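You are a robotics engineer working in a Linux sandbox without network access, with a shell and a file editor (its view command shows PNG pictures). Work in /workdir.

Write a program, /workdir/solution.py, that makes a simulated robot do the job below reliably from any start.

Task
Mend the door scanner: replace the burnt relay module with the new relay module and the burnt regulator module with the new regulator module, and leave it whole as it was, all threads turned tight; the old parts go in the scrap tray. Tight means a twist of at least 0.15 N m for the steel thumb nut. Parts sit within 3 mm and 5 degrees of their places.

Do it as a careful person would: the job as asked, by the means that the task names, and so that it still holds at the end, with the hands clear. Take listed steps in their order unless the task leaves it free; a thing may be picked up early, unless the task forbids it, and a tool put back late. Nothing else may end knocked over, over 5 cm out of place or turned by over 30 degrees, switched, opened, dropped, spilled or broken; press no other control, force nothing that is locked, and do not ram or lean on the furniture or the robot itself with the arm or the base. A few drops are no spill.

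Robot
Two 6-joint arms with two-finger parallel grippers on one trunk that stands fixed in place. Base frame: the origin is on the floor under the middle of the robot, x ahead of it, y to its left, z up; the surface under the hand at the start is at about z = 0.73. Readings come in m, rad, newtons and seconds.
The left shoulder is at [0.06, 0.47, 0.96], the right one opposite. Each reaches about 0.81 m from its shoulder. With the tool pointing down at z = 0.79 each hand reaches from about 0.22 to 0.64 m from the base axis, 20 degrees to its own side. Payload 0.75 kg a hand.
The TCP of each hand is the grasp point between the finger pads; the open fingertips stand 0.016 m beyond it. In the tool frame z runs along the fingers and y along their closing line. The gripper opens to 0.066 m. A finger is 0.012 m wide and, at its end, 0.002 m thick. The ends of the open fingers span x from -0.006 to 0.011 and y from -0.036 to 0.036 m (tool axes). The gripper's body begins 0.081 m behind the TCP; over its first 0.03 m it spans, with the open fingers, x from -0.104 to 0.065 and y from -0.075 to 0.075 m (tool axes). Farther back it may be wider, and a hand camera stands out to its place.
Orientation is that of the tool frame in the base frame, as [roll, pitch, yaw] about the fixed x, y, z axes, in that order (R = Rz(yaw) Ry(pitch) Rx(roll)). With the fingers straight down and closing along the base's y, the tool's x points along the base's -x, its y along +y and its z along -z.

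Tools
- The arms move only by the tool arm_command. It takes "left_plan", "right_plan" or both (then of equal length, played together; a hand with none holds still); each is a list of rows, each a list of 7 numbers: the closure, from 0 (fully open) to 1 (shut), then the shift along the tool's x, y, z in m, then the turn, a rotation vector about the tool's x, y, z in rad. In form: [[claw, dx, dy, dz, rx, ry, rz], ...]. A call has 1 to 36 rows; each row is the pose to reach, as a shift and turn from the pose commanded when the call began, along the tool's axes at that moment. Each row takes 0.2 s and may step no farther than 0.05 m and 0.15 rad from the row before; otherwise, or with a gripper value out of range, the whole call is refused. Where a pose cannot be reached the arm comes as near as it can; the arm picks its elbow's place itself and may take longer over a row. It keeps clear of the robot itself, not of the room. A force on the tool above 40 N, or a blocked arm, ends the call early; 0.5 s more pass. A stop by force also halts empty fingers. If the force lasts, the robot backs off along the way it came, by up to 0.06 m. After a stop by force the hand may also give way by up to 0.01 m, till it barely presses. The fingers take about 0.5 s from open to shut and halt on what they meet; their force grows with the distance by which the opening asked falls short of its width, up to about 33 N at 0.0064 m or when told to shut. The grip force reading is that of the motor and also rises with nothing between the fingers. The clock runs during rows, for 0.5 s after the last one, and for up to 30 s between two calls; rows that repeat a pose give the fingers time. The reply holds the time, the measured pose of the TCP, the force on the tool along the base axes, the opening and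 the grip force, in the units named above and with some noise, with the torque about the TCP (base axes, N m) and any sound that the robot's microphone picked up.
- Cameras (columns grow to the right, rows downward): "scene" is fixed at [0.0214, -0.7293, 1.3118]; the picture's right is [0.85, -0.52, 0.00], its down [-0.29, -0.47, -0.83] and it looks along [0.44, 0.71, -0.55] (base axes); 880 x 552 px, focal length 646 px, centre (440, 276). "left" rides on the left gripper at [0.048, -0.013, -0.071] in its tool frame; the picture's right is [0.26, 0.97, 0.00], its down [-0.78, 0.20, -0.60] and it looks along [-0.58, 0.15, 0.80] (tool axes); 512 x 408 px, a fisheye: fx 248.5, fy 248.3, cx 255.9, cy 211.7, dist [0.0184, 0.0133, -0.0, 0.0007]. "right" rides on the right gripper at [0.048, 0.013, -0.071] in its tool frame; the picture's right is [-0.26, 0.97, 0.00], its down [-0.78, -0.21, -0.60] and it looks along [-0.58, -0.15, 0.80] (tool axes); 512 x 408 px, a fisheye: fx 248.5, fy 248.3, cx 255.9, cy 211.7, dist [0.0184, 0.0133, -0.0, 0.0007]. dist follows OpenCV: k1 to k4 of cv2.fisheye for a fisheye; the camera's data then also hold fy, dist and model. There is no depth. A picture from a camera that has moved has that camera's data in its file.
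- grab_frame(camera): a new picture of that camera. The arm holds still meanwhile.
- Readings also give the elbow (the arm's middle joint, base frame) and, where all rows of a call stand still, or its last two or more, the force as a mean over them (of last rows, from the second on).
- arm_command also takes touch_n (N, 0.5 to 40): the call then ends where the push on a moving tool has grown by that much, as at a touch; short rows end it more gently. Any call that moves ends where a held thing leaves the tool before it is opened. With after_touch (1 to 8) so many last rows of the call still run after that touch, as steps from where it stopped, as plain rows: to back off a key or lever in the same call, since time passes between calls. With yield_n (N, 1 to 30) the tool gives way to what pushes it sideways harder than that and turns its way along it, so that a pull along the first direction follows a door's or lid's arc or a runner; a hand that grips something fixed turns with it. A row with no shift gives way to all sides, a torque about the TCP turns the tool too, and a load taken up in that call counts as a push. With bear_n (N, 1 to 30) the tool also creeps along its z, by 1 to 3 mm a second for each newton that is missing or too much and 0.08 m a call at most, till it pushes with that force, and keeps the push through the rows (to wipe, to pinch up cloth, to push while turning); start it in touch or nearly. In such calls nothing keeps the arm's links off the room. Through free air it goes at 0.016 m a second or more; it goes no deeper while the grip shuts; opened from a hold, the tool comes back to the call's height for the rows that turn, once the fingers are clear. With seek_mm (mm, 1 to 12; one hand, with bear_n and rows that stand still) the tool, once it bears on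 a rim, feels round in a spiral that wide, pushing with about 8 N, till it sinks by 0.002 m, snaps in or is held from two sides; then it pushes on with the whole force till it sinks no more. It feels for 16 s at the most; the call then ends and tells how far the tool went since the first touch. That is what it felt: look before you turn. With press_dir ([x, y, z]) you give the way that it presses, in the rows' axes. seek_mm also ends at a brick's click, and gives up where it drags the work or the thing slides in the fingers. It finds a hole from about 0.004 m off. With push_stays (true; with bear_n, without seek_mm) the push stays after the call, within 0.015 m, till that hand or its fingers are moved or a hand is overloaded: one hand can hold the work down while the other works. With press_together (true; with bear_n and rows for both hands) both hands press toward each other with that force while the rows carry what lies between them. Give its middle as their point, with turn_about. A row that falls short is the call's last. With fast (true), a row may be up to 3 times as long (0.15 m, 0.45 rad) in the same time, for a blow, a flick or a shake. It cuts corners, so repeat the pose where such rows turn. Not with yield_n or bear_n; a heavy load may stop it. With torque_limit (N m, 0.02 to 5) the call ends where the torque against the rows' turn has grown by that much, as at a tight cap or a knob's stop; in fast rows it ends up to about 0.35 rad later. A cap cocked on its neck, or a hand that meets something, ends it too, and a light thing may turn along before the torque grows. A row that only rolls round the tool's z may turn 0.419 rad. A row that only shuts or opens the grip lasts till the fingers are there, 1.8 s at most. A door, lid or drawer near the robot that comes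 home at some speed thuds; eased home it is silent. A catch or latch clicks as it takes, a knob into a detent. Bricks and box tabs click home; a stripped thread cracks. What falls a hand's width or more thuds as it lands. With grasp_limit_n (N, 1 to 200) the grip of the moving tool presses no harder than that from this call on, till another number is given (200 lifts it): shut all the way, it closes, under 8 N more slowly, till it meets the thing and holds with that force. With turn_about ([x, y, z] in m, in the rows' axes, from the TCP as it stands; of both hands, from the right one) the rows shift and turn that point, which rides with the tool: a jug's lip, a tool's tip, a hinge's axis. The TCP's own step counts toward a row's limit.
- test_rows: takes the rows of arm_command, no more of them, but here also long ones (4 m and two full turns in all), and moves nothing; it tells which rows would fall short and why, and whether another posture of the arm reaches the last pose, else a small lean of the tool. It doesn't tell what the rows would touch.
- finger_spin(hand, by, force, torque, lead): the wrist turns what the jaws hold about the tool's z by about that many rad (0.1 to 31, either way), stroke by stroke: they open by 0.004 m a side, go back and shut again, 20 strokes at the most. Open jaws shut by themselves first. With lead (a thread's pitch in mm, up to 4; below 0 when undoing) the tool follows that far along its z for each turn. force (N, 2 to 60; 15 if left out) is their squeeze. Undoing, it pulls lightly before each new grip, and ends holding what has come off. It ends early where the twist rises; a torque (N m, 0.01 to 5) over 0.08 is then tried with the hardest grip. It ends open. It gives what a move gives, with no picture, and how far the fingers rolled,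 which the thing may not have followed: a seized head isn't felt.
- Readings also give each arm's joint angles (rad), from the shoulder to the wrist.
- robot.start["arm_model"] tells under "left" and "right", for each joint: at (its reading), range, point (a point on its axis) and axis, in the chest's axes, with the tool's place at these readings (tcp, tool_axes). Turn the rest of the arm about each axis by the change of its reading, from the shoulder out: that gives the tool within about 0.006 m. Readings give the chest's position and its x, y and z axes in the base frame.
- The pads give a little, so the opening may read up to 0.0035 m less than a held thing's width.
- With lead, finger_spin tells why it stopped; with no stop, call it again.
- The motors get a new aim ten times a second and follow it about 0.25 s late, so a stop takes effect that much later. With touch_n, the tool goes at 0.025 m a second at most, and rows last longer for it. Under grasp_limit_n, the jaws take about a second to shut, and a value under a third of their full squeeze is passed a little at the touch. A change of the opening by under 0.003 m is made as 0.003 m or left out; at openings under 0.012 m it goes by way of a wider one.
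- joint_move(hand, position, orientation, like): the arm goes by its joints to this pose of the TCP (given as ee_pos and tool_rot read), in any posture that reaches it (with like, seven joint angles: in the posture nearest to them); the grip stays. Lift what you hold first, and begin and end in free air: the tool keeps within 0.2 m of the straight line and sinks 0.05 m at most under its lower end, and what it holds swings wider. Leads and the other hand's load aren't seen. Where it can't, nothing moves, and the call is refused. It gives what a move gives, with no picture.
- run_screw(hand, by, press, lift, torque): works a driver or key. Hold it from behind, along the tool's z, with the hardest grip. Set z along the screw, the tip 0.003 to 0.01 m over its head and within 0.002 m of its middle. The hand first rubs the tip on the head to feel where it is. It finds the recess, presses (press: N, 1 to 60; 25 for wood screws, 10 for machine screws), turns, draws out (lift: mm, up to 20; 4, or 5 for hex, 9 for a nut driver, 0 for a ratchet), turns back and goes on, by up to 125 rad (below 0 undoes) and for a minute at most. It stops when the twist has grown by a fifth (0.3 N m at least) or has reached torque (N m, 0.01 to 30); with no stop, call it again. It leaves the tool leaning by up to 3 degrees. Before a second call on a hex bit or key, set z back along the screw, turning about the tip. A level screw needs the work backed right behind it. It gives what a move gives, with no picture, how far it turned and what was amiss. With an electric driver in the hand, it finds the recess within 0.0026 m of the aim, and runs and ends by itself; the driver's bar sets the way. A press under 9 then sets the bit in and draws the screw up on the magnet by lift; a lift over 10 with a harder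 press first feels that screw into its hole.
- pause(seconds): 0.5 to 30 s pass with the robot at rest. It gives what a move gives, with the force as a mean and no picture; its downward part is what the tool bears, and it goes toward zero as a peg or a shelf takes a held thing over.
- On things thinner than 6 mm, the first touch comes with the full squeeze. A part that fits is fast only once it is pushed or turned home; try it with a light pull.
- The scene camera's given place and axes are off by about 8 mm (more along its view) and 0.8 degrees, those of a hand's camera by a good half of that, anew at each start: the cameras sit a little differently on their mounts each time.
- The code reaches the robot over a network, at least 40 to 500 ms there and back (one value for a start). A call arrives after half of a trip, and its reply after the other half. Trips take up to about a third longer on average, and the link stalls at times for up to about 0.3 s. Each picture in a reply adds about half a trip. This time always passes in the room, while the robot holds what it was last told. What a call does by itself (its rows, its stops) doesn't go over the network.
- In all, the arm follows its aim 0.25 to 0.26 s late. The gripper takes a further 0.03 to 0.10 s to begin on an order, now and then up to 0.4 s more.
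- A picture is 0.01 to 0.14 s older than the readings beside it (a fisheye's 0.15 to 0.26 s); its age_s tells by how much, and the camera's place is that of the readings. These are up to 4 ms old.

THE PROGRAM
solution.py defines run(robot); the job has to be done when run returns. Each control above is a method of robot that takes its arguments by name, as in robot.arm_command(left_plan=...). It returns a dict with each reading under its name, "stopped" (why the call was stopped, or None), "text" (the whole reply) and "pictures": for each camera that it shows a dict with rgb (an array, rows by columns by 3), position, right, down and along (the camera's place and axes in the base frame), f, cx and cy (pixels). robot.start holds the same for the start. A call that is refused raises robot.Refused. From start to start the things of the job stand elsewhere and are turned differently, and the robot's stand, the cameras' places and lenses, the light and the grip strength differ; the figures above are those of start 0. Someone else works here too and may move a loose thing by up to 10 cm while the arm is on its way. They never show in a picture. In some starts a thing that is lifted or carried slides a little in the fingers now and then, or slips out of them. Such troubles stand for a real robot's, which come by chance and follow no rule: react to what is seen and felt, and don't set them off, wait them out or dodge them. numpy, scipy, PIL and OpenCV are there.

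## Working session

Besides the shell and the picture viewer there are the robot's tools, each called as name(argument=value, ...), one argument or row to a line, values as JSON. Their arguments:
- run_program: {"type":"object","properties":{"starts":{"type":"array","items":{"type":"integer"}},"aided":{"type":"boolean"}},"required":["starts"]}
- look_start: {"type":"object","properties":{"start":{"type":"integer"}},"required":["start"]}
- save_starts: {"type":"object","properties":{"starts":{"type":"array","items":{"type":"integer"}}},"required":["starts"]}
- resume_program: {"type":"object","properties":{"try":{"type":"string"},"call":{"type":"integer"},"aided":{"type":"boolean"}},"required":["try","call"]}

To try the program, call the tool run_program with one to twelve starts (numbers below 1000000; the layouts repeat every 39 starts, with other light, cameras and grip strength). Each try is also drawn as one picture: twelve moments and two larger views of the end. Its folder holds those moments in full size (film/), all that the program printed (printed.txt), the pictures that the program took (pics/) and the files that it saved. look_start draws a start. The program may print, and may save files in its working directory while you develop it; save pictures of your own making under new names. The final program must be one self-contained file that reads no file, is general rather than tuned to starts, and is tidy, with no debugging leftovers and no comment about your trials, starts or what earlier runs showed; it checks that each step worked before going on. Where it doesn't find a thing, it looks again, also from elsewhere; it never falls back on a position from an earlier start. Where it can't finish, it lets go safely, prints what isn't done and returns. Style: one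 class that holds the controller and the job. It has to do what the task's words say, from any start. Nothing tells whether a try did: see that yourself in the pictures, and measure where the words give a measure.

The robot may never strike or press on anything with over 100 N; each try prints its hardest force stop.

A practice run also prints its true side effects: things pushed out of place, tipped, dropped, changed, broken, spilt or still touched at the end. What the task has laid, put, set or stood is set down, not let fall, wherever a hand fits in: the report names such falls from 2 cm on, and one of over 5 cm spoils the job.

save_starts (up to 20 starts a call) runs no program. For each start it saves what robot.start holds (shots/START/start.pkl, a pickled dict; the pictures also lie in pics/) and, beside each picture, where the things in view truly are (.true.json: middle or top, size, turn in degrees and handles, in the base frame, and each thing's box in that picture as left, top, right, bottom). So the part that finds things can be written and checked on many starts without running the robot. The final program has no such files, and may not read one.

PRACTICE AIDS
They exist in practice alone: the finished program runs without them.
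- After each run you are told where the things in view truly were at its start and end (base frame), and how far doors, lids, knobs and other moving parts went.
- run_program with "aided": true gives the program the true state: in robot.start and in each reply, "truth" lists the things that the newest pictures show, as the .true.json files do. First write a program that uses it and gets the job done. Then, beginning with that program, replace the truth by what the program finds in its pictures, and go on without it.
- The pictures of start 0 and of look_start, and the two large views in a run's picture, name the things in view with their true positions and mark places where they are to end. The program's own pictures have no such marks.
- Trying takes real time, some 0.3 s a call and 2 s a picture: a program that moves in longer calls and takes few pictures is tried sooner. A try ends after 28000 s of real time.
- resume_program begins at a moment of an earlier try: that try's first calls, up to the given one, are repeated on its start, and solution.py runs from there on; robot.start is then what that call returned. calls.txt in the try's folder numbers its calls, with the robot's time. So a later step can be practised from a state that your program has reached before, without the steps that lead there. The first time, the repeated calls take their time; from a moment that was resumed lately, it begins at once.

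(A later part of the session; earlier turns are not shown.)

```bash
cd /workdir && cat src/2_arm.py
```

```text
# The arms

JOINTS = [0, 1, 3, 4, 5, 6]
TIPS = frame((0.0033, 0, 0.0163))
WRIST = np.array([-0.0033, 0, -0.2163])
OPEN = 0.066
MOUNTS = {"left": frame((0.0447, -0.0128, -0.0871), turn((-0.544, -0.4188, 1.2642))),
          "right": frame((0.0447, 0.0128, -0.0871), turn((-0.4485, -0.5824, 1.7594)))}
FINGER_EDGES = MM * np.array([[(2.7, 0.1, 0.1), (-2.9, 0, -0.1)], [(-6, 0.3, -3.2), (-24.5, 5.4, -55.2)],
                              [(13.1, 18, -39.4), (5.5, 2.8, -2.6)]])
FINGER_HULLS = [MM * np.array([(5.7, 0, 0.7), (5.7, 2, 0.7), (-5.3, 0, 0.7), (-28, 6, -66), (16, 23, -51), (16, 4, -51)]),
                MM * np.array([(x, y, z) for x, z in ((15, -40), (22, -49), (21, -62), (7, -94), (-27, -94), (-27, -66))
                               for y in (3, 30)])]
# The fronts of the gripper's rail, of the box that stands out on one side and of the camera on the other
BODY_FACES = [MM * np.array(list(product(xs, (-y, y), [z])))
              for xs, y, z in (((-32, 32), 75, -95), ((-105, -32), 25, -105), ((25, 62), 35, -69))]
# An arm's errors: its stand (6), its joints' zeros (6), their sag (4) and its camera's mount (6)
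ERROR_SPREAD = np.array([0.01] * 3 + [0.004, 0.004, 0.05] + [0.02] * 3 + [0.04] * 3 + [0.02] * 4
                        + [0.004, 0.003, 0.005] + [0.005] * 3)
WOBBLE = np.array([0.0004] * 3 + [0.003] * 3)
# By joint: N m for each rad of lag, the lag that friction causes, and how much that lag varies
STIFFNESS = np.array([80, 330, 230, 50, 100, 10])
SLACK = np.array([0.002, 0.014, 0.006, 0.002, 0.004, 0.004])
JERK = np.array([0.001, 0.002, 0.004, 0.002, 0.003, 0.003])


def forward(arm, angles):
    """The hand's pose at these joint angles, and its Jacobian."""
    motion, axes, points = np.eye(4), [], []
    for axis, point, axes_turned in zip(arm.axes, arm.points, turn(arm.axes * (angles - arm.rest)[:, None])):
        axes.append(motion[:3, :3] @ axis)
        points.append(apply(motion, point))
        motion = motion @ frame(point - axes_turned @ point, axes_turned)
    pose = motion @ arm.tips
    return pose, np.c_[np.cross(axes, pose[:3, 3] - points), axes].T


def stretch(arm, pose):
    """The way from the shoulder to the wrist."""
    return apply(pose, WRIST) - arm.points[1]


def solve(arm, goal, angles):
    """Joint angles near the given ones that bring the hand nearest to a goal."""
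    way = stretch(arm, goal)
    goal = moved(goal, unit(way) * min(0, 0.597 - np.linalg.norm(way)))
    for _ in range(40):
        pose, slope = forward(arm, angles)
        step = np.linalg.solve(slope.T @ slope + 1e-5 * np.eye(6), slope.T @ difference(goal, pose))
        angles = angles + step * min(1, 0.4 / (np.abs(step).max() + 1e-12))
        angles[2] = max(angles[2], 0.22)
        if np.abs(step).max() < 1e-5:
            break
    return angles


def true_pose(arm, angles, errors):
    """Where the hand truly is at these joint readings, given the arm's errors."""
    pose, slope = forward(arm, angles)
    lever = slope[2] + np.cross(slope[3:].T, -0.116 * pose[:3, 2])[:, 2]
    sag = np.r_[0, errors[12:16] * lever[1:5], 0]
    return nudge(errors[:6], np.array([0.45, 0, 0.78])) @ forward(arm, angles + errors[6:12] + sag)[0]


def mount(hand, errors):
    return moved(MOUNTS[hand.name], errors[16:19], errors[19:22])


def camera_at(view, errors):
    return true_pose(view.hand.arm, view.angles, errors) @ mount(view.hand, errors)


def camera_pose(picture):
    axes = np.array([picture["right"], picture["down"], picture["along"]]).T
    return frame(picture["position"], Rotation.from_matrix(axes).as_matrix())


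def finger_edges(view, pose, width):
    """The fingers' outline, as a function of their motion."""
    points, tangents = [], []
    for side in (1, -1):
        for (first, last), count in zip(FINGER_EDGES * [1, side, 1] + [0, side * width / 2, 0], (5, 22, 18)):
            points.append(np.linspace(first, last, count))
            tangents.append(np.tile(side * unit(first - last), (count, 1)))
    points, tangents = np.vstack(points), np.vstack(tangents)
    along = pixels_of(view, apply(pose, points + MM * tangents)) - pixels_of(view, apply(pose, points))
    change = np.tile(tone([130, 135, 140]) - tone([45, 45, 45]), (len(points), 1))
    return lambda motion: SimpleNamespace(points=apply(motion @ pose, points), normals=unit(along[:, ::-1] * [1, -1]),
                                          change=change, weights=np.ones(len(points)))


@cache
def hand_points(*widths):
    """Points all over the hand, with its fingers at each of these widths."""
    finger = np.vstack([struts(FINGER_HULLS[0], 13), struts(FINGER_HULLS[1][::2] + [0, 0.027, 0], 3)])
    return np.vstack([(finger + [0, width / 2, 0]) * [1, side, 1] for width, side in product(widths, (1, -1))]
                     + [struts(face, 12) for face in BODY_FACES])


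def crowding(pose, widths, bodies):
    """How far a hand must back off from a pose to be clear of bodies, with its fingers at each of these widths."""
    return max(0, overlap(apply(pose, hand_points(*widths)), -pose[:3, 2], bodies, 0.0013))


def strain(arm, poses):
    """How badly these poses suit an arm: without end if they are too far or too near, or the wrist can't bend to them."""
    wrists = poses[..., :3, :3] @ WRIST + poses[..., :3, 3]
    ways = wrists - arm.points[1]
    reach, room = np.linalg.norm(ways, axis=-1), np.linalg.norm([ways[..., :2], wrists[..., :2]], axis=-1).min(0)
    forearm = np.arcsin(ways[..., 2] / reach) - np.arccos(np.minimum(reach / 0.606, 1))
    bend = ((poses[..., :3, 2] * unit(ways * [1, 1, 0])).sum(-1) + 1j * poses[..., 2, 2]) * np.exp(-1j * forearm)
    cost = 10 * np.maximum(reach - 0.565, 0) + 0.02 * (poses[..., :3, 0] * unit(ways)).sum(-1)
    return np.where((reach < 0.582) & (room > 0.22) & (bend.imag < 0.05) & (np.abs(bend.real - 0.23) < 0.73), cost, np.inf)


def grasps_of(pinches, lean):
    """Cost, width and pose of each way to put the fingers on these pinches, leaning about their line by up to so much."""
    leans = 0.08 * np.arange(-round(lean / 0.08), round(lean / 0.08) + 1)
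    return [(0.3 * (each is not pinches[0]), each.width, each.pose @ frame(axes=turn(flip * UP) @ turn((0, by, 0))) @ each.depth)
            for each, flip, by in product(pinches, (0, np.pi), leans)]


@cache
def landings(name):
    """Costs and poses in which a part can be let go, upright first: the more tilted and the taller, the worse."""
    solids = PARTS[name]["solids"]
    tilts = product(np.arange(0.08, 2.5, 0.08), np.arange(8) * np.pi / 4)
    poses = np.array([np.eye(4)] + [lying(solids, turn(yaw * UP) @ (tilt, 0, 0)) for tilt, yaw in tilts])
    heights = np.array([bounds([(solids, pose)])[1][2] for pose in poses])
    return 3 * np.arccos(poses[:, 2, 2]) + 40 * np.maximum(heights - heights[0], 0), poses


def landing(name, width, grasp):
    """Cost and pose of the best way for a part in this grasp to come down on the board before the hand does."""
    costs, poses = landings(name)
    heights = (poses @ grasp)[:, 2]
    clear = (heights[:, :3] @ hand_points(width + 0.02).T).min(1) + heights[:, 3] > -0.0005
    costs = np.where(clear & (heights[:, 2] < -np.cos(STEEPEST)), costs, np.inf)
    return costs.min(), poses[costs.argmin()]


# The parts, in mm. pinches: the pairs of faces by which the fingers can take a part, the usual one first; seat: its
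# place on the back plate; mouth: how far over its seat it first meets its studs or sockets; keyed: its ends differ.

def part(solids, pinches=(), seat=(0, 0, 0), mouth=0, weight=0, keyed=False):
    return dict(solids=np.array(solids, float), pinches=pinches, seat=frame(MM * np.array(seat)), mouth=MM * mouth,
                weight=weight, keyed=keyed)


def pinch(middle, width, twist, depth=5):
    return SimpleNamespace(pose=frame(MM * np.array(middle), turn(twist) @ DOWN), width=MM * width, depth=frame(MM * depth * UP))


ACROSS, ALONG, EDGEWAYS = (0, 0, np.pi / 2), (0, 0, 0), (np.pi / 2, 0, 0)


def module(solids, top, across, along, y):
    return part(solids, [top, pinch((0, 0, 8.8), along, ALONG), pinch((0, 0, 8.8), across, ACROSS)], (0, y, 10), 7.8, keyed=True)


def relay(board, cube, weight, *stains):
    return module([block(0, 0, 26, 48, 8, 9.6, board, weight), block(2, 0, 15.6, 20, 9.6, 23.8, cube, weight), *stains,
                   block(0, 18.5, 8.1, 5.6, 0, 8, BLACK, weight), block(0, -18.5, 13.2, 5.6, 0, 8, BLACK, weight)],
                  pinch((2, 0, 18), 15.6, ACROSS), 26, 48, 28)


def regulator(board, sink, can, weight):
    return module([block(0, 0, 24, 42, 8, 9.6, board, weight), block(2, 3, 15, 18, 9.6, 24, sink, -0.3 * weight),
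                   disc(3.1, -13, 7.5, 9.6, 20.5, can, 0.5 * weight), block(0, 15.5, 15.7, 5.6, 0, 8, BLACK, weight),
                   block(0, -15.5, 5.6, 5.6, 0, 8, BLACK, weight)], pinch((2, 3, 18), 15, ACROSS), 24, 42, -29)


def holes(colour, *levels):
    return [disc(0, y, 6.5, z, z + 0.1, colour, 2) for z in levels for y in (-66, 66)]


def thumb_nut(y):
    return part([disc(0, 0, 23.3, 4.3, 14, STEEL, -0.5), disc(0, 0, 12, 0, 4.3, STEEL, -0.3)]
                + [disc(0, 0, 6.45, z, z + 0.1, (60, 60, 60), 2) for z in (14, -0.1)],
                [pinch((0, 0, 9), 23.3, yaw * UP) for yaw in np.arange(4) * np.pi / 4], (0, y, 60), 11)


BLACK, CHARRED, STEEL, RED, ORANGE = (25, 25, 25), (60, 58, 58), (150, 150, 155), (190, 45, 45), (220, 110, 30)
SOCKETS = ((46.5, 12.3), (9.5, 17), (-13.5, 19.9), (-44.5, 9.5))
PARTS = {
    "scanner": part([block(0, 0, 76, 196, 0, 6, (160, 170, 190)), block(0, 0, 46, 114, 6, 9.6, (20, 100, 60))]
                    + [disc(0, y, 5.2, 6, 71, STEEL, -0.3) for y in (-66, 66)]
                    + [block(0, y, across, 9, 9.6, 17.5, (45, 45, 48)) for y, across in SOCKETS],
                    [pinch((0, 0, 43), 58, ACROSS)], weight=6.4),
    "burnt relay": relay((100, 75, 72), CHARRED, 0.3, block(1, 0, 22, 32, 9.6, 9.7, CHARRED, 0)),
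    "burnt regulator": regulator((85, 75, 55), (35, 35, 35), CHARRED, 0.3),
    "new relay": relay((170, 30, 35), (45, 75, 190), 1),
    "new regulator": regulator((200, 165, 40), STEEL, (70, 70, 130), 1),
    "clamp": part([block(0, 0, 18, 148, 29, 33, ORANGE), block(0, 0, 15, 90, 33, 39, ORANGE, 0.5)]
                  + [disc(0, y, 12, 0, 29, ORANGE, 0.5) for y in (-66, 66)] + holes((60, 25, 9), 33, -0.1),
                  [pinch((0, 0, 33), 18, ACROSS)] + [pinch((0, y, 9), 12, ALONG) for y in (-66, 66)], (0, 0, 6), 65),
    "coil board": part([block(0, 0, 44, 152, 7, 9, (35, 60, 160)), block(0, 0, 14, 24, 9, 14.2, (175, 175, 160))]
                       + [disc(0, y, 12, 0, 7, (190, 190, 190), 0.5) for y in (-66, 66)] + holes((40, 40, 40), 9, -0.1),
                       [pinch((0, 0, 13.5), 14, ACROSS), pinch((0, 0, 13.5), 24, ALONG), pinch((0, 0, 8), 44, ACROSS)]
                       + [pinch((0, y, 2), 12, ALONG) for y in (-66, 66)], (0, 0, 39), 32),
    "cover": part([block(0, 0, 58, 170, 0, 54, (215, 215, 205)), block(0, 0, 44, 90, 54, 54.1, (35, 60, 100)),
                   block(0, 0, 46, 158, -0.1, 0, (140, 138, 125), 0)] + holes((40, 40, 40), 54),
                  [pinch((0, 0, 27), 58, ACROSS, -12), pinch((0, 0, 27), 54, EDGEWAYS, -19)], (0, 0, 6), 13.7),
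    "left nut": thumb_nut(66),
    "right nut": thumb_nut(-66),
    "scrap tray": part([block(0, 0, 94, 144, 0, 4, RED, 0.3)] + [block(x, 0, 3, 150, 0, 28, RED) for x in (-48.5, 48.5)]
                       + [block(0, y, 100, 3, 0, 28, RED) for y in (-73.5, 73.5)]),
}
# The board round the scanner's place with the table under it, and the leaflet that leans behind it
SURROUNDINGS = [(np.array([block(-12, 0, 325, 800, -11, 0), block(0, 0, 2000, 2000, -200, -11)]), np.eye(4)),
                (np.array([block(0, 0, 20, 600, 0, 330)]), frame((0.165, 0, -0.011), turn((0, 0.61, 0))))]
STACK = ("cover", "coil board", "clamp")
NUT_GRASP = frame((0, 0, 4 * MM), DOWN)
PITCH = 1 * MM
THREAD = 6 * MM
TIGHT = 0.15

# The work
AREA = np.array([[0.15, -0.55], [0.66, 0.55]])
BOARD = np.array([[-0.165, -0.39], [0.135, 0.39]])
WORK_X = 0.375
FLAT = np.array([1, 1, 0, 0, 0, 12.0])
IN_HAND = np.array([0.002, 0.0004, 0.0015, 0.012, 0.04, 0.012])
ANYHOW = np.array([0.01, 0.01, 0.01, 0.15, 0.15, 0.15])
SURE = 0.35
LIKELY = 0.45
PLAIN = 0.55
MARGIN = 0.012
ROLL = 2.8
LEAN = 0.48
STEEPEST = 1.15
EMPTY = 0.006
# How a fallen part may lie, the likeliest ways first, and how high over the board
RESTS = [(0, 0, 0), (0, 1.65, 0), (0, np.pi, 0), (0, 0.8, 0), (0, 2.4, 0), (0.5, 0, 0), (1.3, 0, 0), (2.4, 0, 0)]
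LEVELS = [0, 0.03, 0.06]
FIRM, LIGHT = 200, 14
```

```bash
cd /workdir && cat src/3_ctl.py
```

```text
class Mender:
    """The controller and the job. A step that goes wrong raises RuntimeError and is tried again with free hands."""

    def __init__(self, robot):
        self.robot = robot
        self.doubt = np.zeros((0, 0))
        self.hands = [self.new_hand(name) for name in ("left", "right")]
        self.things = {name: self.new_thing(name) for name in PARTS}
        self.scanner, self.tray = self.things["scanner"], self.things["scrap tray"]
        for thing in self.things.values():
            if thing.mouth and not thing.name.startswith("new"):
                thing.parent, thing.lost = self.scanner, False
        self.board = self.work_place = None
        self.fixtures, self.traces, self.sounds, self.setbacks = [], [], "", 0
        self.random = np.random.default_rng(0)
        self.read(robot.start)
        for hand in self.hands:
            hand.command = hand.reading
            hand.skew = camera_pose(robot.start["pictures"][hand.name])[:3, 3] - (hand.reading @ MOUNTS[hand.name])[:3, 3]

    # What is known: the errors of both arms and the pose of each thing on what carries it

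    def new_state(self, spread):
        self.doubt = block_diag(self.doubt, np.diag(spread ** 2))
        return slice(len(self.doubt) - len(spread), len(self.doubt))

    def new_hand(self, name):
        start = self.robot.start
        model, chest = start["arm_model"][name], frame(start["chest position"], np.array(start["chest axes"]).T)
        tool = frame(model["tcp"], Rotation.from_matrix(np.array(model["tool_axes"]).T).as_matrix())
        points = apply(chest, np.array(model["point"])[JOINTS])
        side = np.sign(points[0, 1])
        signs = np.array([-side, 1, 1, -side, 1, -side])
        arm = SimpleNamespace(rest=signs * np.array(model["at"])[JOINTS], points=points, signs=signs, tips=chest @ tool @ TIPS,
                              axes=signs[:, None] * unit(np.array(model["axis"])[JOINTS] @ chest[:3, :3].T))
        return SimpleNamespace(name=name, arm=arm, side=side, parent=None, opening=OPEN, resting=False, refuge=None,
                               errors=np.zeros(22), at=self.new_state(ERROR_SPREAD), lag=np.c_[np.zeros(6), SLACK],
                               lag_doubt=np.array([np.diag([1, 0.1]) * (slack + 0.003) ** 2 for slack in SLACK]))

    def new_thing(self, name):
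        return SimpleNamespace(name=name, local=PARTS[name]["seat"], parent=None, home=None, lost=True,
                               at=self.new_state(np.zeros(6)), **PARTS[name])

    def pose(self, item):
        if item is None:
            return np.eye(4)
        if hasattr(item, "arm"):
            return true_pose(item.arm, item.angles, item.errors)
        return self.pose(item.parent) @ item.local

    def rides(self, thing, carrier):
        return thing is carrier or (thing is not None and self.rides(thing.parent, carrier))

    def bodies(self, carrier, pose=None):
        """The bodies of all that rides on a carrier, where it is or if it had this pose."""
        motion = np.eye(4) if pose is None else pose @ inverse(self.pose(carrier))
        return [(each.solids, motion @ self.pose(each)) for each in self.things.values() if self.rides(each, carrier)]

    def others(self, carrier):
        return [(each.solids, self.pose(each)) for each in self.things.values()
                if not (each.lost or getattr(each.parent, "lost", False) or self.rides(each, carrier))]

    def box(self, thing):
        return bounds(self.bodies(thing))

    def held(self, hand):
        return next((thing for thing in self.things.values() if thing.parent is hand), None)

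    def load(self, hand):
        return getattr(self.held(hand), "weight", 0)

    def loose(self):
        return [thing for thing in self.things.values() if thing.mouth and thing.parent is None and not thing.lost]

    def loosen(self, thing, spread, pivot=None):
        """Allow for a thing having shifted and turned by so much along and about its carrier's axes."""
        root = np.diag(spread) if pivot is None else carried(thing.local[:3, 3] - pivot) @ np.diag(spread)
        self.doubt[thing.at, thing.at] += root @ root.T

    def attach(self, thing, parent, local, spread=np.zeros(6), pivot=None):
        thing.parent, thing.local = parent, local
        self.doubt[thing.at], self.doubt[:, thing.at] = 0, 0
        self.loosen(thing, spread, pivot)

    def lose(self, thing):
        self.attach(thing, None, self.pose(thing))
        self.traces.append(middle_of(self.bodies(thing)))
        thing.lost = True

    def beliefs(self):
        return self.doubt.copy(), [(each, vars(each).copy()) for each in [*self.hands, *self.things.values()]]

    def believe(self, doubt, items):
        self.doubt = doubt.copy()
        for each, state in items:
            vars(each).update(state)

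    def sway(self, item, pivot, pose_at=None):
        """How an item is nudged about a pivot by each of the filter's states."""
        if item is None:
            return np.zeros((6, len(self.doubt)))
        slope = self.sway(item.parent, pivot)
        if hasattr(item, "arm"):
            pose_at = pose_at or (lambda errors: true_pose(item.arm, item.angles, errors))
            pose = pose_at(item.errors)
            own = np.array([difference(pose_at(item.errors + step), pose) for step in 1e-5 * np.eye(22)]).T / 1e-5
        else:
            pose, own = self.pose(item), np.kron(np.eye(2), self.pose(item.parent)[:3, :3])
        slope[:, item.at] += carried(pivot - pose[:3, 3]) @ own
        return slope

    def read(self, reply):
        self.sounds += reply.get("heard", "")
        for hand in self.hands:
            place, angles, joints, hand.width, hand.torque = (reply[f"{hand.name}_{key}"] for key in (
                "ee_pos", "tool_rot", "joint angles", "width", "wrist_torque"))
            reading = frame(place, Rotation.from_euler("xyz", angles).as_matrix()) @ TIPS
            hand.here = dict(hand=hand.name, position=place, orientation=angles, like=joints)
            self.note(hand, reading, hand.arm.signs * np.array(joints)[JOINTS])
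        return reply

    @staticmethod
    def note(hand, reading, angles):
        """Take the joint angles that agree best with both the joints' and the tool's readings."""
        pose, slope = forward(hand.arm, angles)
        weighted = slope.T * [100, 100, 100, 2, 2, 2]
        hand.angles = angles + np.linalg.solve(weighted @ slope + 0.3 * np.eye(6), weighted @ difference(reading, pose))
        hand.reading = reading

    # Seeing

    def view_of(self, hand, picture):
        self.note(hand, moved(camera_pose(picture), -hand.skew) @ inverse(MOUNTS[hand.name]), hand.angles)
        rgb = picture["rgb"].astype(np.float32)
        clear = np.pad(np.ones((len(rgb) - 8, rgb.shape[1] - 8), np.uint8), 4)
        rows, columns = np.indices(clear.shape)
        clear[np.hypot(columns - picture["cx"], rows - picture["cy"]) > 1.09 * picture["f"]] = 0
        for side, hull in product((1, -1), FINGER_HULLS):
            corners = apply(inverse(mount(hand, hand.errors)), (hull + [0, hand.width / 2, 0]) * [1, side, 1])
            dense = np.linspace(corners[:, None], corners[None], 6).reshape(-1, 3)
            shape = cv2.convexHull(project(picture, dense).round().astype(np.int32))
            cv2.fillConvexPoly(clear, shape, 0)
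            cv2.polylines(clear, [shape], True, 0, 5)
        view = SimpleNamespace(hand=hand, angles=hand.angles, rgb=rgb, tones=tone(rgb), lens=picture, clear=clear)
        view.pose = camera_at(view, hand.errors)
        return view

    def look(self, hand):
        return self.view_of(hand, self.robot.grab_frame(camera=hand.name)["pictures"][hand.name])

    def learn(self, view, item, model, least, guess=None):
        """Fit the edges of what rides on an item to the view, correct all that this tells of and return the share found.

        If that share is too small, nothing is corrected and 0 is returned.
        """
        hand, pivot = view.hand, self.pose(item)[:3, 3]
        slope = self.sway(item, pivot) - self.sway(hand, pivot, lambda errors: camera_at(view, errors))
        wobble = carried(pivot - true_pose(hand.arm, view.angles, hand.errors)[:3, 3]) * WOBBLE * (0.2 if self.rides(item, hand) else 1)
        spread = slope @ self.doubt @ slope.T + wobble @ wobble.T
        view.pose = camera_at(view, hand.errors)
        motion, share, left = fit(view, model, pivot, np.linalg.cholesky(spread), guess)
        if (share or 0) < least:
            return 0
        gain = self.doubt @ slope.T @ np.linalg.inv(spread)
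        step = gain @ np.r_[apply(motion, pivot) - pivot, turn_of(motion)]
        self.doubt = self.doubt - gain @ (spread - left) @ gain.T
        for each in self.hands:
            each.errors = each.errors + step[each.at]
        for each in self.things.values():
            each.local = moved(each.local, *np.split(step[each.at], 2))
        view.pose = camera_at(view, hand.errors)
        return share

    def see_fingers(self, view):
        self.learn(view, view.hand, finger_edges(view, self.pose(view.hand), view.hand.width), 0.6)

    def see(self, view, thing, least=SURE, guess=None):
        """How well the view shows a thing about where it should be."""
        return self.learn(view, thing, edges_of(view, self.bodies(thing), self.others(thing)), least, guess)

    def match(self, view, thing, pose, spread):
        """How well the view shows a thing near a pose, by its edges and its colours, and the pose in which it does."""
        bodies, others = self.bodies(thing, pose), self.others(thing)
        motion, share, _ = fit(view, edges_of(view, bodies, others), middle_of(bodies), np.diag(spread))
        if share is None:
            return 0, pose
        return (share + resemblance(view, self.bodies(thing, motion @ pose), others)) / 2, motion @ pose

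    def misfit(self, thing, pose):
        """How far a part in this pose would be from resting on something: without end if it were in or under another."""
        own, others = self.bodies(thing, pose), self.others(thing)
        points = skeleton(own)
        if overlap(np.r_[points.mean(0)[:2], points[:, 2].max() - 0.003][None], UP, others) > 0:
            return np.inf
        sunk = overlap(points, UP, self.fixtures)
        return max(0, sunk, -max(sunk, overlap(points, UP, others), overlap(skeleton(others), -UP, own)))

    def guesses(self, view, thing, place, within, rests):
        """Scores and poses in which the view may show a thing within some way of a place, the best first."""
        size, last, spots = np.linalg.norm(bounds([(thing.solids, np.eye(4))])[1][:2]), self.pose(thing), []
        area = np.clip(place[:2] + np.array([[-1], [1]]) * (within + size), *AREA)
        for rest, level in product(*((rests, LEVELS) if thing.mouth else (rests[:1], LEVELS[:1]))):
            lie = lying(thing.solids, rest)
            spots += [(score, pose @ lie) for score, pose in look_alikes(view, self.bodies(thing, lie), area, level, 3)]
        poses = [pose for _, pose in sorted(spots, key=first_of, reverse=True)]
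        if thing.mouth:
            seat = self.pose(self.scanner) @ thing.seat
            poses = [*islice((pose for pose in poses if self.misfit(thing, pose) < 0.02), 8), last, seat, raised(seat, thing.mouth)]
        spread = [size / 8, size / 8, 0.008, *[0.15 if thing.mouth else 0.05] * 2, 0.12]
        found = []
        for pose in poses:
            turned = sorted([pose, pose @ frame(axes=turn(np.pi * UP))], key=lambda each: -each[:3, 1] @ last[:3, 1])
            found += [self.match(view, thing, each, spread) for each in turned[:1 + thing.keyed]]
        return sorted((each for each in found if not thing.mouth or self.misfit(thing, each[1]) < 0.02), key=first_of, reverse=True)

    # Moving

    def angles_for(self, hand, goal, angles):
        """The joint readings, near the given ones, at which the hand truly has this pose."""
        for _ in range(2):
            told = forward(hand.arm, angles)[0]
            angles = solve(hand.arm, goal @ inverse(true_pose(hand.arm, angles, hand.errors)) @ told, angles)
        return angles

    def posture(self, hand, goal):
        """The joint readings for a goal anywhere in reach, with the elbow up and the wrist's roll in its range."""
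        way = stretch(hand.arm, goal)
        angles = np.array([np.arctan2(way[1], way[0]), 0.5, 1.3, 0, 1.3, 0])
        angles[5] = yaw_of(forward(hand.arm, angles)[0][:3, :3].T @ goal[:3, :3])
        angles = self.angles_for(hand, goal, angles)
        angles[5] = (angles[5] + np.pi) % (2 * np.pi) - np.pi
        return angles

    def reaches(self, hand, pose):
        """Whether a hand gets to a pose along its fingers, with the wrist's roll well in range and clear of the robot."""
        near, there = (self.posture(hand, each) for each in (backed(pose, 0.06), backed(pose, -0.005)))
        if strain(hand.arm, pose) == np.inf or abs(there[5]) > 2.9:
            return False
        commands = [forward(hand.arm, angles)[0] for angles in [*np.linspace(hand.angles, near, 9), there]]
        return "fall short" not in self.robot.test_rows(**self.rows_for(hand, commands))["text"]

    def upright(self, hand, point, roll):
        """The pose that points straight down at a point with the wrist at this roll."""
        pose = frame(point, DOWN)
        return moved(pose, np.zeros(3), (self.posture(hand, pose)[5] - roll) * UP)

    @staticmethod
    def rows_for(hand, commands):
        """The rows for these commanded poses, with rotation vectors that don't flip over at half a turn."""
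        rows, last = [], np.zeros(3)
        for command in commands:
            step = TIPS @ inverse(hand.command) @ command @ inverse(TIPS)
            twist = turn_of(step)
            last = twist - 2 * np.pi * unit(twist) * (twist @ last < -np.pi)
            rows.append(np.r_[1 - hand.opening / OPEN, step[:3, 3], last].tolist())
        return {f"{hand.name}_plan": rows}

    def send(self, hand, commands, **options):
        """Run the hand through these commanded poses, a row each."""
        reply = self.read(self.robot.arm_command(**self.rows_for(hand, commands), **options))
        short = "out of reach" in reply["text"]
        hand.command, hand.resting = hand.reading if reply["stopped"] or short else commands[-1], False
        if self.held(hand) and hand.width < EMPTY:
            raise RuntimeError(f"the {self.held(hand).name} has slipped out of the fingers")
        if short:
            raise RuntimeError(f"the {hand.name} hand fell short")
        if reply["stopped"] and "torque_limit" not in options:
            raise RuntimeError(f"the {hand.name} hand was stopped: {reply['stopped']}")
        return reply

    def follow(self, hand, path, free=True, lift=0, **options):
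        """Lead the joints through these angles, each commanded ahead by as much as friction and a load hold it back.

        In free air, where the joints come to rest shows how much that is.
        """
        start, last, ways, commands = hand.angles, hand.angles, np.zeros(6), []
        lift += self.load(hand)
        for angles in path:
            moves = np.abs(angles - last) > 0.4 * JERK
            ways, last = np.where(moves, np.sign(angles - last), ways), np.where(moves, angles, last)
            aim = angles + hand.lag[:, 0] + hand.lag[:, 1] * ways + lift * forward(hand.arm, angles)[1][2] / STIFFNESS
            commands.append(forward(hand.arm, aim)[0])
        calls = int(max(len(path) / 36, np.abs(path[-1] - start).sum() / 2.9)) + 1
        for rows in np.array_split(np.array(commands), calls):
            reply = self.send(hand, rows, fast=True, **options)
            if reply["stopped"]:
                return reply
        for joint in np.flatnonzero(ways * (free and not lift)):
            row, doubt = np.array([1, ways[joint]]), hand.lag_doubt[joint]
            doubt += np.diag([0.1 + 4 * np.linalg.norm(last[:5] - start[:5]), 0.02]) * JERK[joint] ** 2
            gain = doubt @ row / (row @ doubt @ row + JERK[joint] ** 2)
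            surprise = np.clip(aim[joint] - hand.angles[joint] - row @ hand.lag[joint], -0.02, 0.02)
            hand.lag[joint] = np.clip(hand.lag[joint] + gain * surprise, (-0.04, 0), (0.04, 0.02))
            doubt -= np.outer(gain, row @ doubt)
        return reply

    def line(self, hand, goal, pace=0.025, sweep=0.28):
        """Joint angles along a straight line of the fingertips, the hand turning as the joints would turn it."""
        first, last, start = hand.angles, self.posture(hand, goal), self.pose(hand)[:3, 3]
        count = int(max(np.linalg.norm(goal[:3, 3] - start) / pace, np.linalg.norm(last - first) / sweep)) + 1
        path = []
        for share in np.r_[np.arange(1, count) / count, 1 - 0.3 / count, 1]:
            angles = first + share * (last - first)
            axes = true_pose(hand.arm, angles, hand.errors)[:3, :3]
            path.append(self.angles_for(hand, frame(start + share * (goal[:3, 3] - start), axes), angles))
        return path + path[-1:]

    def go(self, hand, goal, pace=0.025, sweep=0.28, **options):
        return self.follow(hand, self.line(hand, goal, pace, sweep), **options)

    def settle(self, hand, goal, near=0.0007, point=np.zeros(3)):
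        """Bring a point of the hand to where it would be at the goal, with the least motion of the joints."""
        goal, tolerance = goal @ frame(point), near * np.array([1, 1, 1.6, 20, 20, 10])
        if np.linalg.norm(difference(goal, self.pose(hand) @ frame(point)) / tolerance) > 6:
            self.go(hand, goal @ frame(-point), pace=0.015)
        for _ in range(7):
            pose = self.pose(hand)
            miss = difference(goal, pose @ frame(point)) / tolerance
            if np.linalg.norm(miss) < 1.2:
                return
            slope = carried(pose[:3, :3] @ point) @ forward(hand.arm, hand.angles)[1] / tolerance[:, None]
            step = np.linalg.solve(slope.T @ slope + np.diag(0.02 / JERK ** 2), slope.T @ miss)
            self.follow(hand, [hand.angles + step] * 2)
        if np.linalg.norm(goal[:3, 3] - apply(self.pose(hand), point)) > 0.005:
            raise RuntimeError(f"something is in the way of the {hand.name} hand")

    def sink(self, hand, depth):
        """Lower the hand by its shoulder alone, so that no other joint's lag can lead it astray."""
        step = np.eye(6)[1] * depth / -forward(hand.arm, hand.angles)[1][2, 1]
        self.follow(hand, [hand.angles + share * step for share in (0.3, 0.65, 1, 1)], free=False)

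    def grip(self, hand, opening, squeeze=FIRM):
        hand.opening = min(opening, OPEN)
        self.send(hand, [hand.command] * 2, grasp_limit_n=squeeze)

    def travel(self, hand, goal):
        """Bring the hand and its load to a goal, or as near over it as keeps them above all things on the way."""
        start = self.pose(hand)
        poses = [start] + [true_pose(hand.arm, angles, hand.errors) for angles in self.line(hand, goal)[:-1]]
        own = np.vstack([hand_points(max(hand.width, hand.opening)), skeleton(self.bodies(hand, np.eye(4)))])
        points = np.vstack([apply(raised(pose, -pose[2, 3]), own) for pose in poses])
        level = overlap(points, UP, self.others(hand) + self.fixtures, MARGIN)
        if level > start[2, 3] + 2 * MM:
            self.go(hand, raised(start, level - start[2, 3]), pace=0.01 if self.held(hand) else 0.02)
        self.go(hand, raised(goal, max(0, level - goal[2, 3])), pace=0.01 if self.load(hand) else 0.025)

    def rest(self, hand):
        if not hand.resting:
            self.travel(hand, frame((0.33, 0.3 * hand.side, BOARD_TOP + 0.17), DOWN))
            hand.resting = True

    def reset_command(self, hand):
        """Command a hand in free air to where it is: after a stop, what it was last told is known only roughly."""
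        command = hand.reading
        self.read(self.robot.joint_move(**hand.here))
        hand.command = command

    def other_hand(self, hand):
        return self.hands[hand is self.hands[0]]

    def make_way_for(self, hand):
        self.rest(self.other_hand(hand))
```

```bash
cd /workdir && sed -n 1,330p src/4_job.py
```

```text
    # Finding things

    def hand_near(self, place):
        return min(self.hands, key=lambda hand: np.linalg.norm(place[:2] - hand.arm.points[1, :2]))

    def look_over(self, hand, place, height, roll):
        """Look from this height over a place on the board, or from as near to it as the hand gets."""
        shoulder = hand.arm.points[1]
        way = np.r_[max(place[0], 0.27), place[1], shoulder[2]] - shoulder
        reach = np.sqrt(0.575 ** 2 - (BOARD_TOP + height - WRIST[2] - shoulder[2]) ** 2)
        point = standing(shoulder + unit(way) * np.clip(np.linalg.norm(way), 0.25, reach), 0, BOARD_TOP + height)[:3, 3]
        self.make_way_for(hand)
        hand.opening = OPEN
        self.travel(hand, self.upright(hand, point, roll))
        view = self.look(hand)
        self.see_fingers(view)
        return view

    def find(self, view, thing):
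        """Look for a lost thing round about under a view, and then more closely where it seems to be."""
        score, pose = self.best_guess(view, thing)
        if score > LIKELY and thing.mouth:
            self.inspect(thing, pose)
        elif score > LIKELY:
            self.locate(self.look_over(self.hand_near(pose[:3, 3]), pose[:3, 3], 0.15, 0), thing)

    def best_guess(self, view, thing):
        return max(self.guesses(view, thing, view.pose[:3, 3], 0.2, RESTS[:3]), key=first_of, default=(0, None))

    def locate(self, view, thing):
        """Whether a view from over the scanner or the tray shows it plainly; if so, its pose is taken from there."""
        score, pose = self.best_guess(view, thing)
        if score < PLAIN:
            return False
        if thing.lost:
            ray = pose[:3, 3] - view.pose[:3, 3]
            self.attach(thing, None, standing(pose[:3, 3] + ray * (BOARD_TOP - pose[2, 3]) / ray[2], yaw_of(pose)), 0.015 * FLAT)
        seen = self.see(view, thing, guess=pose @ inverse(self.pose(thing))) > 0
        thing.lost &= not seen
        return seen

    def inspect(self, thing, pose):
        """Look closely from two sides at where a part seems to lie, and settle whether and how it does."""
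        low, high = bounds(self.bodies(thing, pose))
        place, height = (low + high) / 2, high[2] - BOARD_TOP + 0.03 + 0.25 * np.linalg.norm(high - low)
        rolls = self.random.uniform(-1, 1) + np.array([-1.2, 1.2])
        views = [self.look_over(self.hand_near(place), place, height, roll) for roll in rolls]
        before, trials = self.beliefs(), []
        for view, other in (views, views[::-1]):
            for _, guess in self.guesses(view, thing, place, 0.015, RESTS)[:4]:
                self.attach(thing, None, guess, ANYHOW)
                scores = [self.see(view, thing, 0.2, np.eye(4)), self.see(other, thing, 0.2)]
                scores += [resemblance(each, self.bodies(thing), self.others(thing)) for each in views]
                trials.append((np.average(scores, weights=(2, 2, 1, 1)) - 10 * self.misfit(thing, self.pose(thing)), self.beliefs()))
                self.believe(*before)
        score, beliefs = max(trials, key=first_of, default=(0, None))
        if score > LIKELY:
            self.believe(*beliefs)
            thing.lost = False
            self.see_home(thing)

    def see_home(self, thing):
        """Note if a part has come to lie where it belongs: a burnt module in the tray, a nut on its own stud."""
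        on_scanner = inverse(self.pose(self.scanner) @ thing.seat) @ self.pose(thing)
        in_tray = inverse(self.pose(self.tray)) @ self.pose(thing)
        if thing.name.startswith("burnt") and np.all(np.abs(bounds([(thing.solids, in_tray)])) < (0.053, 0.078, 0.045)):
            self.attach(thing, self.tray, in_tray)
        elif thing.name.endswith("nut") and tilt_of(on_scanner) < 0.2 and np.all(np.abs(on_scanner[:3, 3]) < (0.003, 0.003, 0.009)):
            self.attach(thing, self.scanner, raised(thing.seat, THREAD))

    def seek(self, things):
        """Look for those of these things that are lost, first where they last were and then all over the board."""
        sweep = [(x, side * y) for x, y in ((0.38, 0.16), (0.36, 0.34), (0.5, 0.2), (0.28, 0.1)) for side in (1, -1)]
        looks = [*product(self.traces, (0, 2, -2)), *((np.array(place), roll) for roll in (0, 2) for place in sweep)]
        if self.setbacks > 2:
            self.random.shuffle(looks)
        while lost := [thing for thing in things if thing.lost]:
            if not looks:
                raise RuntimeError(f"can't find the {' or the '.join(thing.name for thing in lost)}")
            place, roll = looks.pop(0)
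            view = self.look_over(self.hand_near(place), place, 0.17, roll)
            for thing in lost:
                self.find(view, thing)
        self.traces = []

    def survey(self):
        """Find the scanner and the tray, and choose a work place that both arms reach."""
        for hand in self.hands:
            self.see_fingers(self.look(hand))
            self.rest(hand)
        self.seek([self.scanner, self.tray])
        near = self.hand_near(self.pose(self.scanner)[:3, 3])
        for hand in (near, self.other_hand(near)):
            self.calibrate(hand)
        self.board = self.pose(self.scanner)
        self.fixtures = [(solids, self.board @ pose) for solids, pose in SURROUNDINGS]
        self.work_place = standing((max(WORK_X, self.board[0, 3] + BOARD[0, 0] + 0.03), 0))

    def calibrate(self, hand):
        """Learn an arm's errors by looking at the scanner from three sides."""
        seen = 0
        for height, roll in ((0.15, 0), (0.13, 1.5), (0.13, -1.5), (0.17, 0.7), (0.17, -0.7)):
            view = self.look_over(hand, self.pose(self.scanner)[:3, 3], height, roll)
            seen += (seen and self.see(view, self.scanner) > 0) or self.locate(view, self.scanner)
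            if seen == 3:
                return
        if not seen:
            raise RuntimeError(f"the {hand.name} camera doesn't make out the scanner")

    def confirm(self, view, thing):
        """Make sure that a thing is where it should be, allowing for a small shift."""
        carrier = thing.parent or thing
        for shift, least in ((0.001, SURE), (0.006, 0.5)):
            self.loosen(carrier, shift * FLAT)
            if self.see(view, carrier, least):
                return
        self.lose(carrier)
        raise RuntimeError(f"the {carrier.name} isn't where it was")

    def check_on(self, hand, thing):
        self.confirm(self.look_over(hand, self.pose(thing)[:3, 3], 0.13, 0), thing)

    def patrol(self):
        """Look whether the loose parts still lie where they did."""
        for hand in self.hands:
            things = [thing for thing in self.loose() if self.hand_near(self.pose(thing)[:3, 3]) is hand]
            if things:
                self.rest(hand)
                view = self.look(hand)
            for thing in things:
                model = edges_of(view, self.bodies(thing), self.others(thing))
                share = fit(view, model, self.pose(thing)[:3, 3], np.diag(0.002 * FLAT + 0.002))[1]
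                if share is not None and share < 0.25:
                    self.lose(thing)

    def scanner_is_down(self, hand):
        score, pose = self.match(self.look(hand), self.scanner, self.pose(self.scanner), [0.003, 0.003, 0.003, 0.05, 0.05, 0.04])
        return score > SURE and apply(pose, [(0, -0.066, 0), (0, 0.066, 0)])[:, 2].max() < BOARD_TOP + 0.005

    # Planning

    def way_of_scanner(self):
        """Boxes round the scanner on its way from where it is to the work place."""
        way = difference(self.work_place, self.pose(self.scanner))
        return [bounds(self.bodies(self.scanner, moved(self.pose(self.scanner), share * way[:3], share * way[3:])))
                for share in np.linspace(0, 1, 6)]

    def hand_for(self, nut):
        return self.hand_near(apply(self.work_place, nut.seat[:3, 3]))

    def spaces(self, solids, yaw, hands, taken):
        """Poses all over the board for solids, the cheapest first, with their cost, which grows as room gets short."""
        grid = np.array(list(product(*(np.arange(first, last, 0.005) for first, last in BOARD.T), [0])))
        places = apply(self.board, grid)
        low, high = bounds([(solids, standing((0, 0), yaw, 0))])
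        box = places + low, places + high
        room = [gap_between(box, other) - 0.025 - 0.35 * max(high[2], other[1][2] - BOARD_TOP) for other in taken]
        reach = np.min([np.linalg.norm((places - hand.arm.points[1])[:, :2], axis=1) for hand in hands], 0)
        room += [0.565 - reach, reach - 0.26, *((grid + low)[:, :2] - BOARD[0]).T, *(BOARD[1] - (grid + high)[:, :2]).T]
        if high[2] > 0.045:
            room.append(gap_between(box, apply(self.work_place, [(-0.04, -0.27, 0), (0.04, 0.27, 0)])))
        room = np.min(room, 0)
        costs = np.linalg.norm(places - self.work_place[:3, 3], axis=1) - 2 * np.minimum(room, 0.01) - 50 * np.minimum(room, 0)
        costs[room < -0.02] = np.inf
        while costs.min() < np.inf:
            best = costs.argmin()
            yield costs[best], standing(places[best], yaw)
            costs[np.linalg.norm(places - places[best], axis=1) < 0.05] = np.inf

    def free_places(self, thing):
        """Costs and poses of other places on the board for a part; a nut leaves the best ones to the larger parts."""
        taken = [self.box(each) for each in [*self.loose(), self.tray] if each is not thing] + self.way_of_scanner()
        hands, askew, places = self.hands, 0.5 * (thing.solids[0, 5] > 0.04), []
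        if thing.name.endswith("nut"):
            for each in (self.things[name] for name in STACK if self.things[name].parent is self.scanner):
                taken += [bounds([(each.solids, pose)]) for _, pose in islice(self.spaces(each.solids, 0, hands, taken), 1)]
            hands = [self.hand_for(thing)]
        for yaw in np.arange(-3, 5) * np.pi / 4:
            for cost, pose in self.spaces(thing.solids, yaw, hands, taken):
                same = np.linalg.norm((pose - self.pose(thing))[:3, 3]) < 0.03
                places.append((cost + 0.05 * abs(yaw) + askew * abs(np.sin(yaw)) + 0.5 * same, pose))
        return places

    def plan(self, thing, goals, hands, grasps):
        """The best way to take a thing for one of these goals, each with its cost, or None if there is none.

        Where the hand would come down before the thing does, the goal is tipped: the thing is righted as far as may be.
        After setbacks the costs are shuffled a little, so that the same way isn't tried again and again.
        """
        for hand in self.hands:
            self.rest(hand)
        here, others, options = self.pose(thing), self.others(thing) + self.fixtures, []
        for number, (cost, width, grasp) in enumerate(grasps):
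            lean = np.pi - tilt_of(here @ grasp)
            if lean < 1 and goals:
                drawback, lie = landing(thing.name, width, grasp)
                ends = np.array([goal for _, goal in goals]) @ lie
                cost += lean + drawback + 0.2 * max(self.setbacks - 1, 0) * self.random.random()
                for hand in hands:
                    costs = cost + strain(hand.arm, here @ grasp) + strain(hand.arm, ends @ grasp)
                    options += [(each + price, number, hand, end) for each, (price, _), end in zip(costs, goals, ends) if each < np.inf]

        @cache
        def fitted(number):
            _, width, grasp = grasps[number]
            for opening in np.minimum(width + np.array([0.02, 0.01]), OPEN):
                back = crowding(here @ grasp, (opening + 0.005, width + 0.004), others + self.bodies(thing))
                if back < 0.006:
                    return SimpleNamespace(grasp=backed(grasp, back), width=width, opening=opening)

        @cache
        def at_hand(number, side):
            return fitted(number) and self.reaches(self.hands[side], here @ fitted(number).grasp)

        fit_options = (each for each in sorted(options, key=first_of) if at_hand(each[1], each[2] is self.hands[1]))
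        for _, number, hand, goal in islice(fit_options, 600):
            poses = [goal @ fitted(number).grasp]
            if tilt_of(goal) > 0.6 and abs(poses[0][2, 1]) < 0.5:
                poses.append(moved(poses[0], 0.01 * UP, np.pi * UP))
            if all(crowding(pose, [fitted(number).width + 0.02], others) < 0.002 and self.reaches(hand, pose) for pose in poses):
                return SimpleNamespace(hand=hand, goal=goal, **vars(fitted(number)))
        return None

    # Handling

    def pick(self, thing, plan):
        hand = plan.hand
        hand.opening = plan.opening
        self.travel(hand, backed(self.pose(thing) @ plan.grasp, 0.05))
        self.confirm(self.look(hand), thing)
        self.settle(hand, backed(self.pose(thing) @ plan.grasp, 0.028), near=0.002)
        self.confirm(self.look(hand), thing)
        self.settle(hand, backed(self.pose(thing) @ plan.grasp, 0.003), near=0.001)
        self.settle(hand, self.pose(thing) @ plan.grasp)
        self.grip(hand, 0)
        if not -0.005 < hand.width - plan.width < 0.003:
            self.lose(thing.parent or thing)
            raise RuntimeError(f"the fingers missed the {thing.name}")

    def take(self, hand, thing, grasp, goal):
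        """Note that a hand holds a thing, and where it can set it down if anything goes wrong."""
        hand.refuge = goal if thing.parent else self.pose(thing)
        if thing.home is None:
            thing.home = self.pose(thing)
        self.attach(thing, hand, inverse(grasp), IN_HAND, np.zeros(3))

    def fetch(self, thing, plan):
        self.make_way_for(plan.hand)
        self.pick(thing, plan)
        self.take(plan.hand, thing, plan.grasp, plan.goal)

    def see_held(self, view, thing):
        """Measure how a thing sits in the fingers, allowing for it having slid."""
        for slide in (0.3, 4):
            self.loosen(thing, slide * IN_HAND * [1, 0.2, 1, 0.2, 1, 0.2], np.zeros(3))
            if self.see(view, thing):
                return

    def release(self, hand, thing, parent, local):
        self.attach(thing, parent, local, (0.002 if parent is None else 0.0004) * FLAT)
        self.follow(hand, [hand.angles] * 2, free=False)
        self.grip(hand, hand.width + 0.018)
        self.go(hand, backed(self.pose(hand), 0.035), pace=0.01)

    def set_down(self, hand, thing, place):
        """Carry a held thing to a place, lower it till it stands and let go; if it is tilted, look how it comes to lie."""
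        self.travel(hand, place @ inverse(thing.local))
        self.see_held(self.look(hand), thing)
        self.settle(hand, raised(place, 0.002) @ inverse(thing.local), near=0.0035 if thing.weight else 0.0015)
        self.sink(hand, self.pose(thing)[2, 3] - place[2, 3] + 0.0005)
        pose = self.pose(thing)
        if tilt_of(place) < 0.05:
            self.release(hand, thing, None, standing(pose[:3, 3], yaw_of(pose), place[2, 3]))
            self.see_home(thing)
            if thing.parent is None:
                self.confirm(self.look(hand), thing)
        else:
            self.release(hand, thing, None, pose)
            self.rest(hand)
            self.lose(thing)
            self.seek([thing])

    def move(self, thing, plan):
        self.fetch(thing, plan)
        self.set_down(plan.hand, thing, plan.goal)

    def put_aside(self, thing):
        """Move a part to a free place or, if no hand gets at it, move what lies next to it."""
        gaps = [(gap_between(self.box(thing), self.box(each)), each) for each in self.loose() if each is not thing]
        for each in [thing] + [each for gap, each in sorted(gaps, key=first_of) if gap < 0.06]:
            plan = self.plan(each, self.free_places(each), self.hands, grasps_of(each.pinches, np.pi))
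            if plan:
                return self.move(each, plan)
        if thing.parent is None:
            self.lose(thing)
        raise RuntimeError(f"no hand gets at the {thing.name}")

    def plan_or_shift(self, thing, goals, hands, grasps):
        """Plan how to take a loose part for one of these poses, first moving it or its neighbours if that is needed."""
        for _ in range(3):
            plan = self.plan(thing, [(0, goal) for goal in goals], hands, grasps)
            if plan:
                return plan
            self.put_aside(thing)
            self.tidy()
        raise RuntimeError(f"no hand can bring the {thing.name} to its place")

    def untidy(self, thing):
        """Whether a part that is still needed lies askew, against another or in the scanner's way."""
        gaps = [gap_between(self.box(thing), self.box(each)) for each in [*self.loose(), self.tray] if each is not thing]
        gaps += [gap_between(self.box(thing), box) - 0.018 for box in self.way_of_scanner()[1:]]
        return not thing.name.startswith("burnt") and (tilt_of(self.pose(thing)) > 0.17 or min(gaps) < 0)

    def tidy(self):
        """Find all lost things, and put the untidy ones aside from the top down."""
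        for _ in range(6):
            self.seek(self.things.values())
            things = [thing for thing in self.loose() if self.untidy(thing)]
            if not things:
                return
            self.put_aside(max(things, key=lambda thing: self.box(thing)[1][2]))

    def review(self, hand, thing, shift=0.0005):
        """Measure where a held thing and the scanner are now, and return the thing's pose on the scanner."""
        view = self.look(hand)
        self.see_held(view, thing)
        self.loosen(self.scanner, shift * FLAT)
        self.see(view, self.scanner)
        return inverse(self.pose(self.scanner)) @ self.pose(thing)
```

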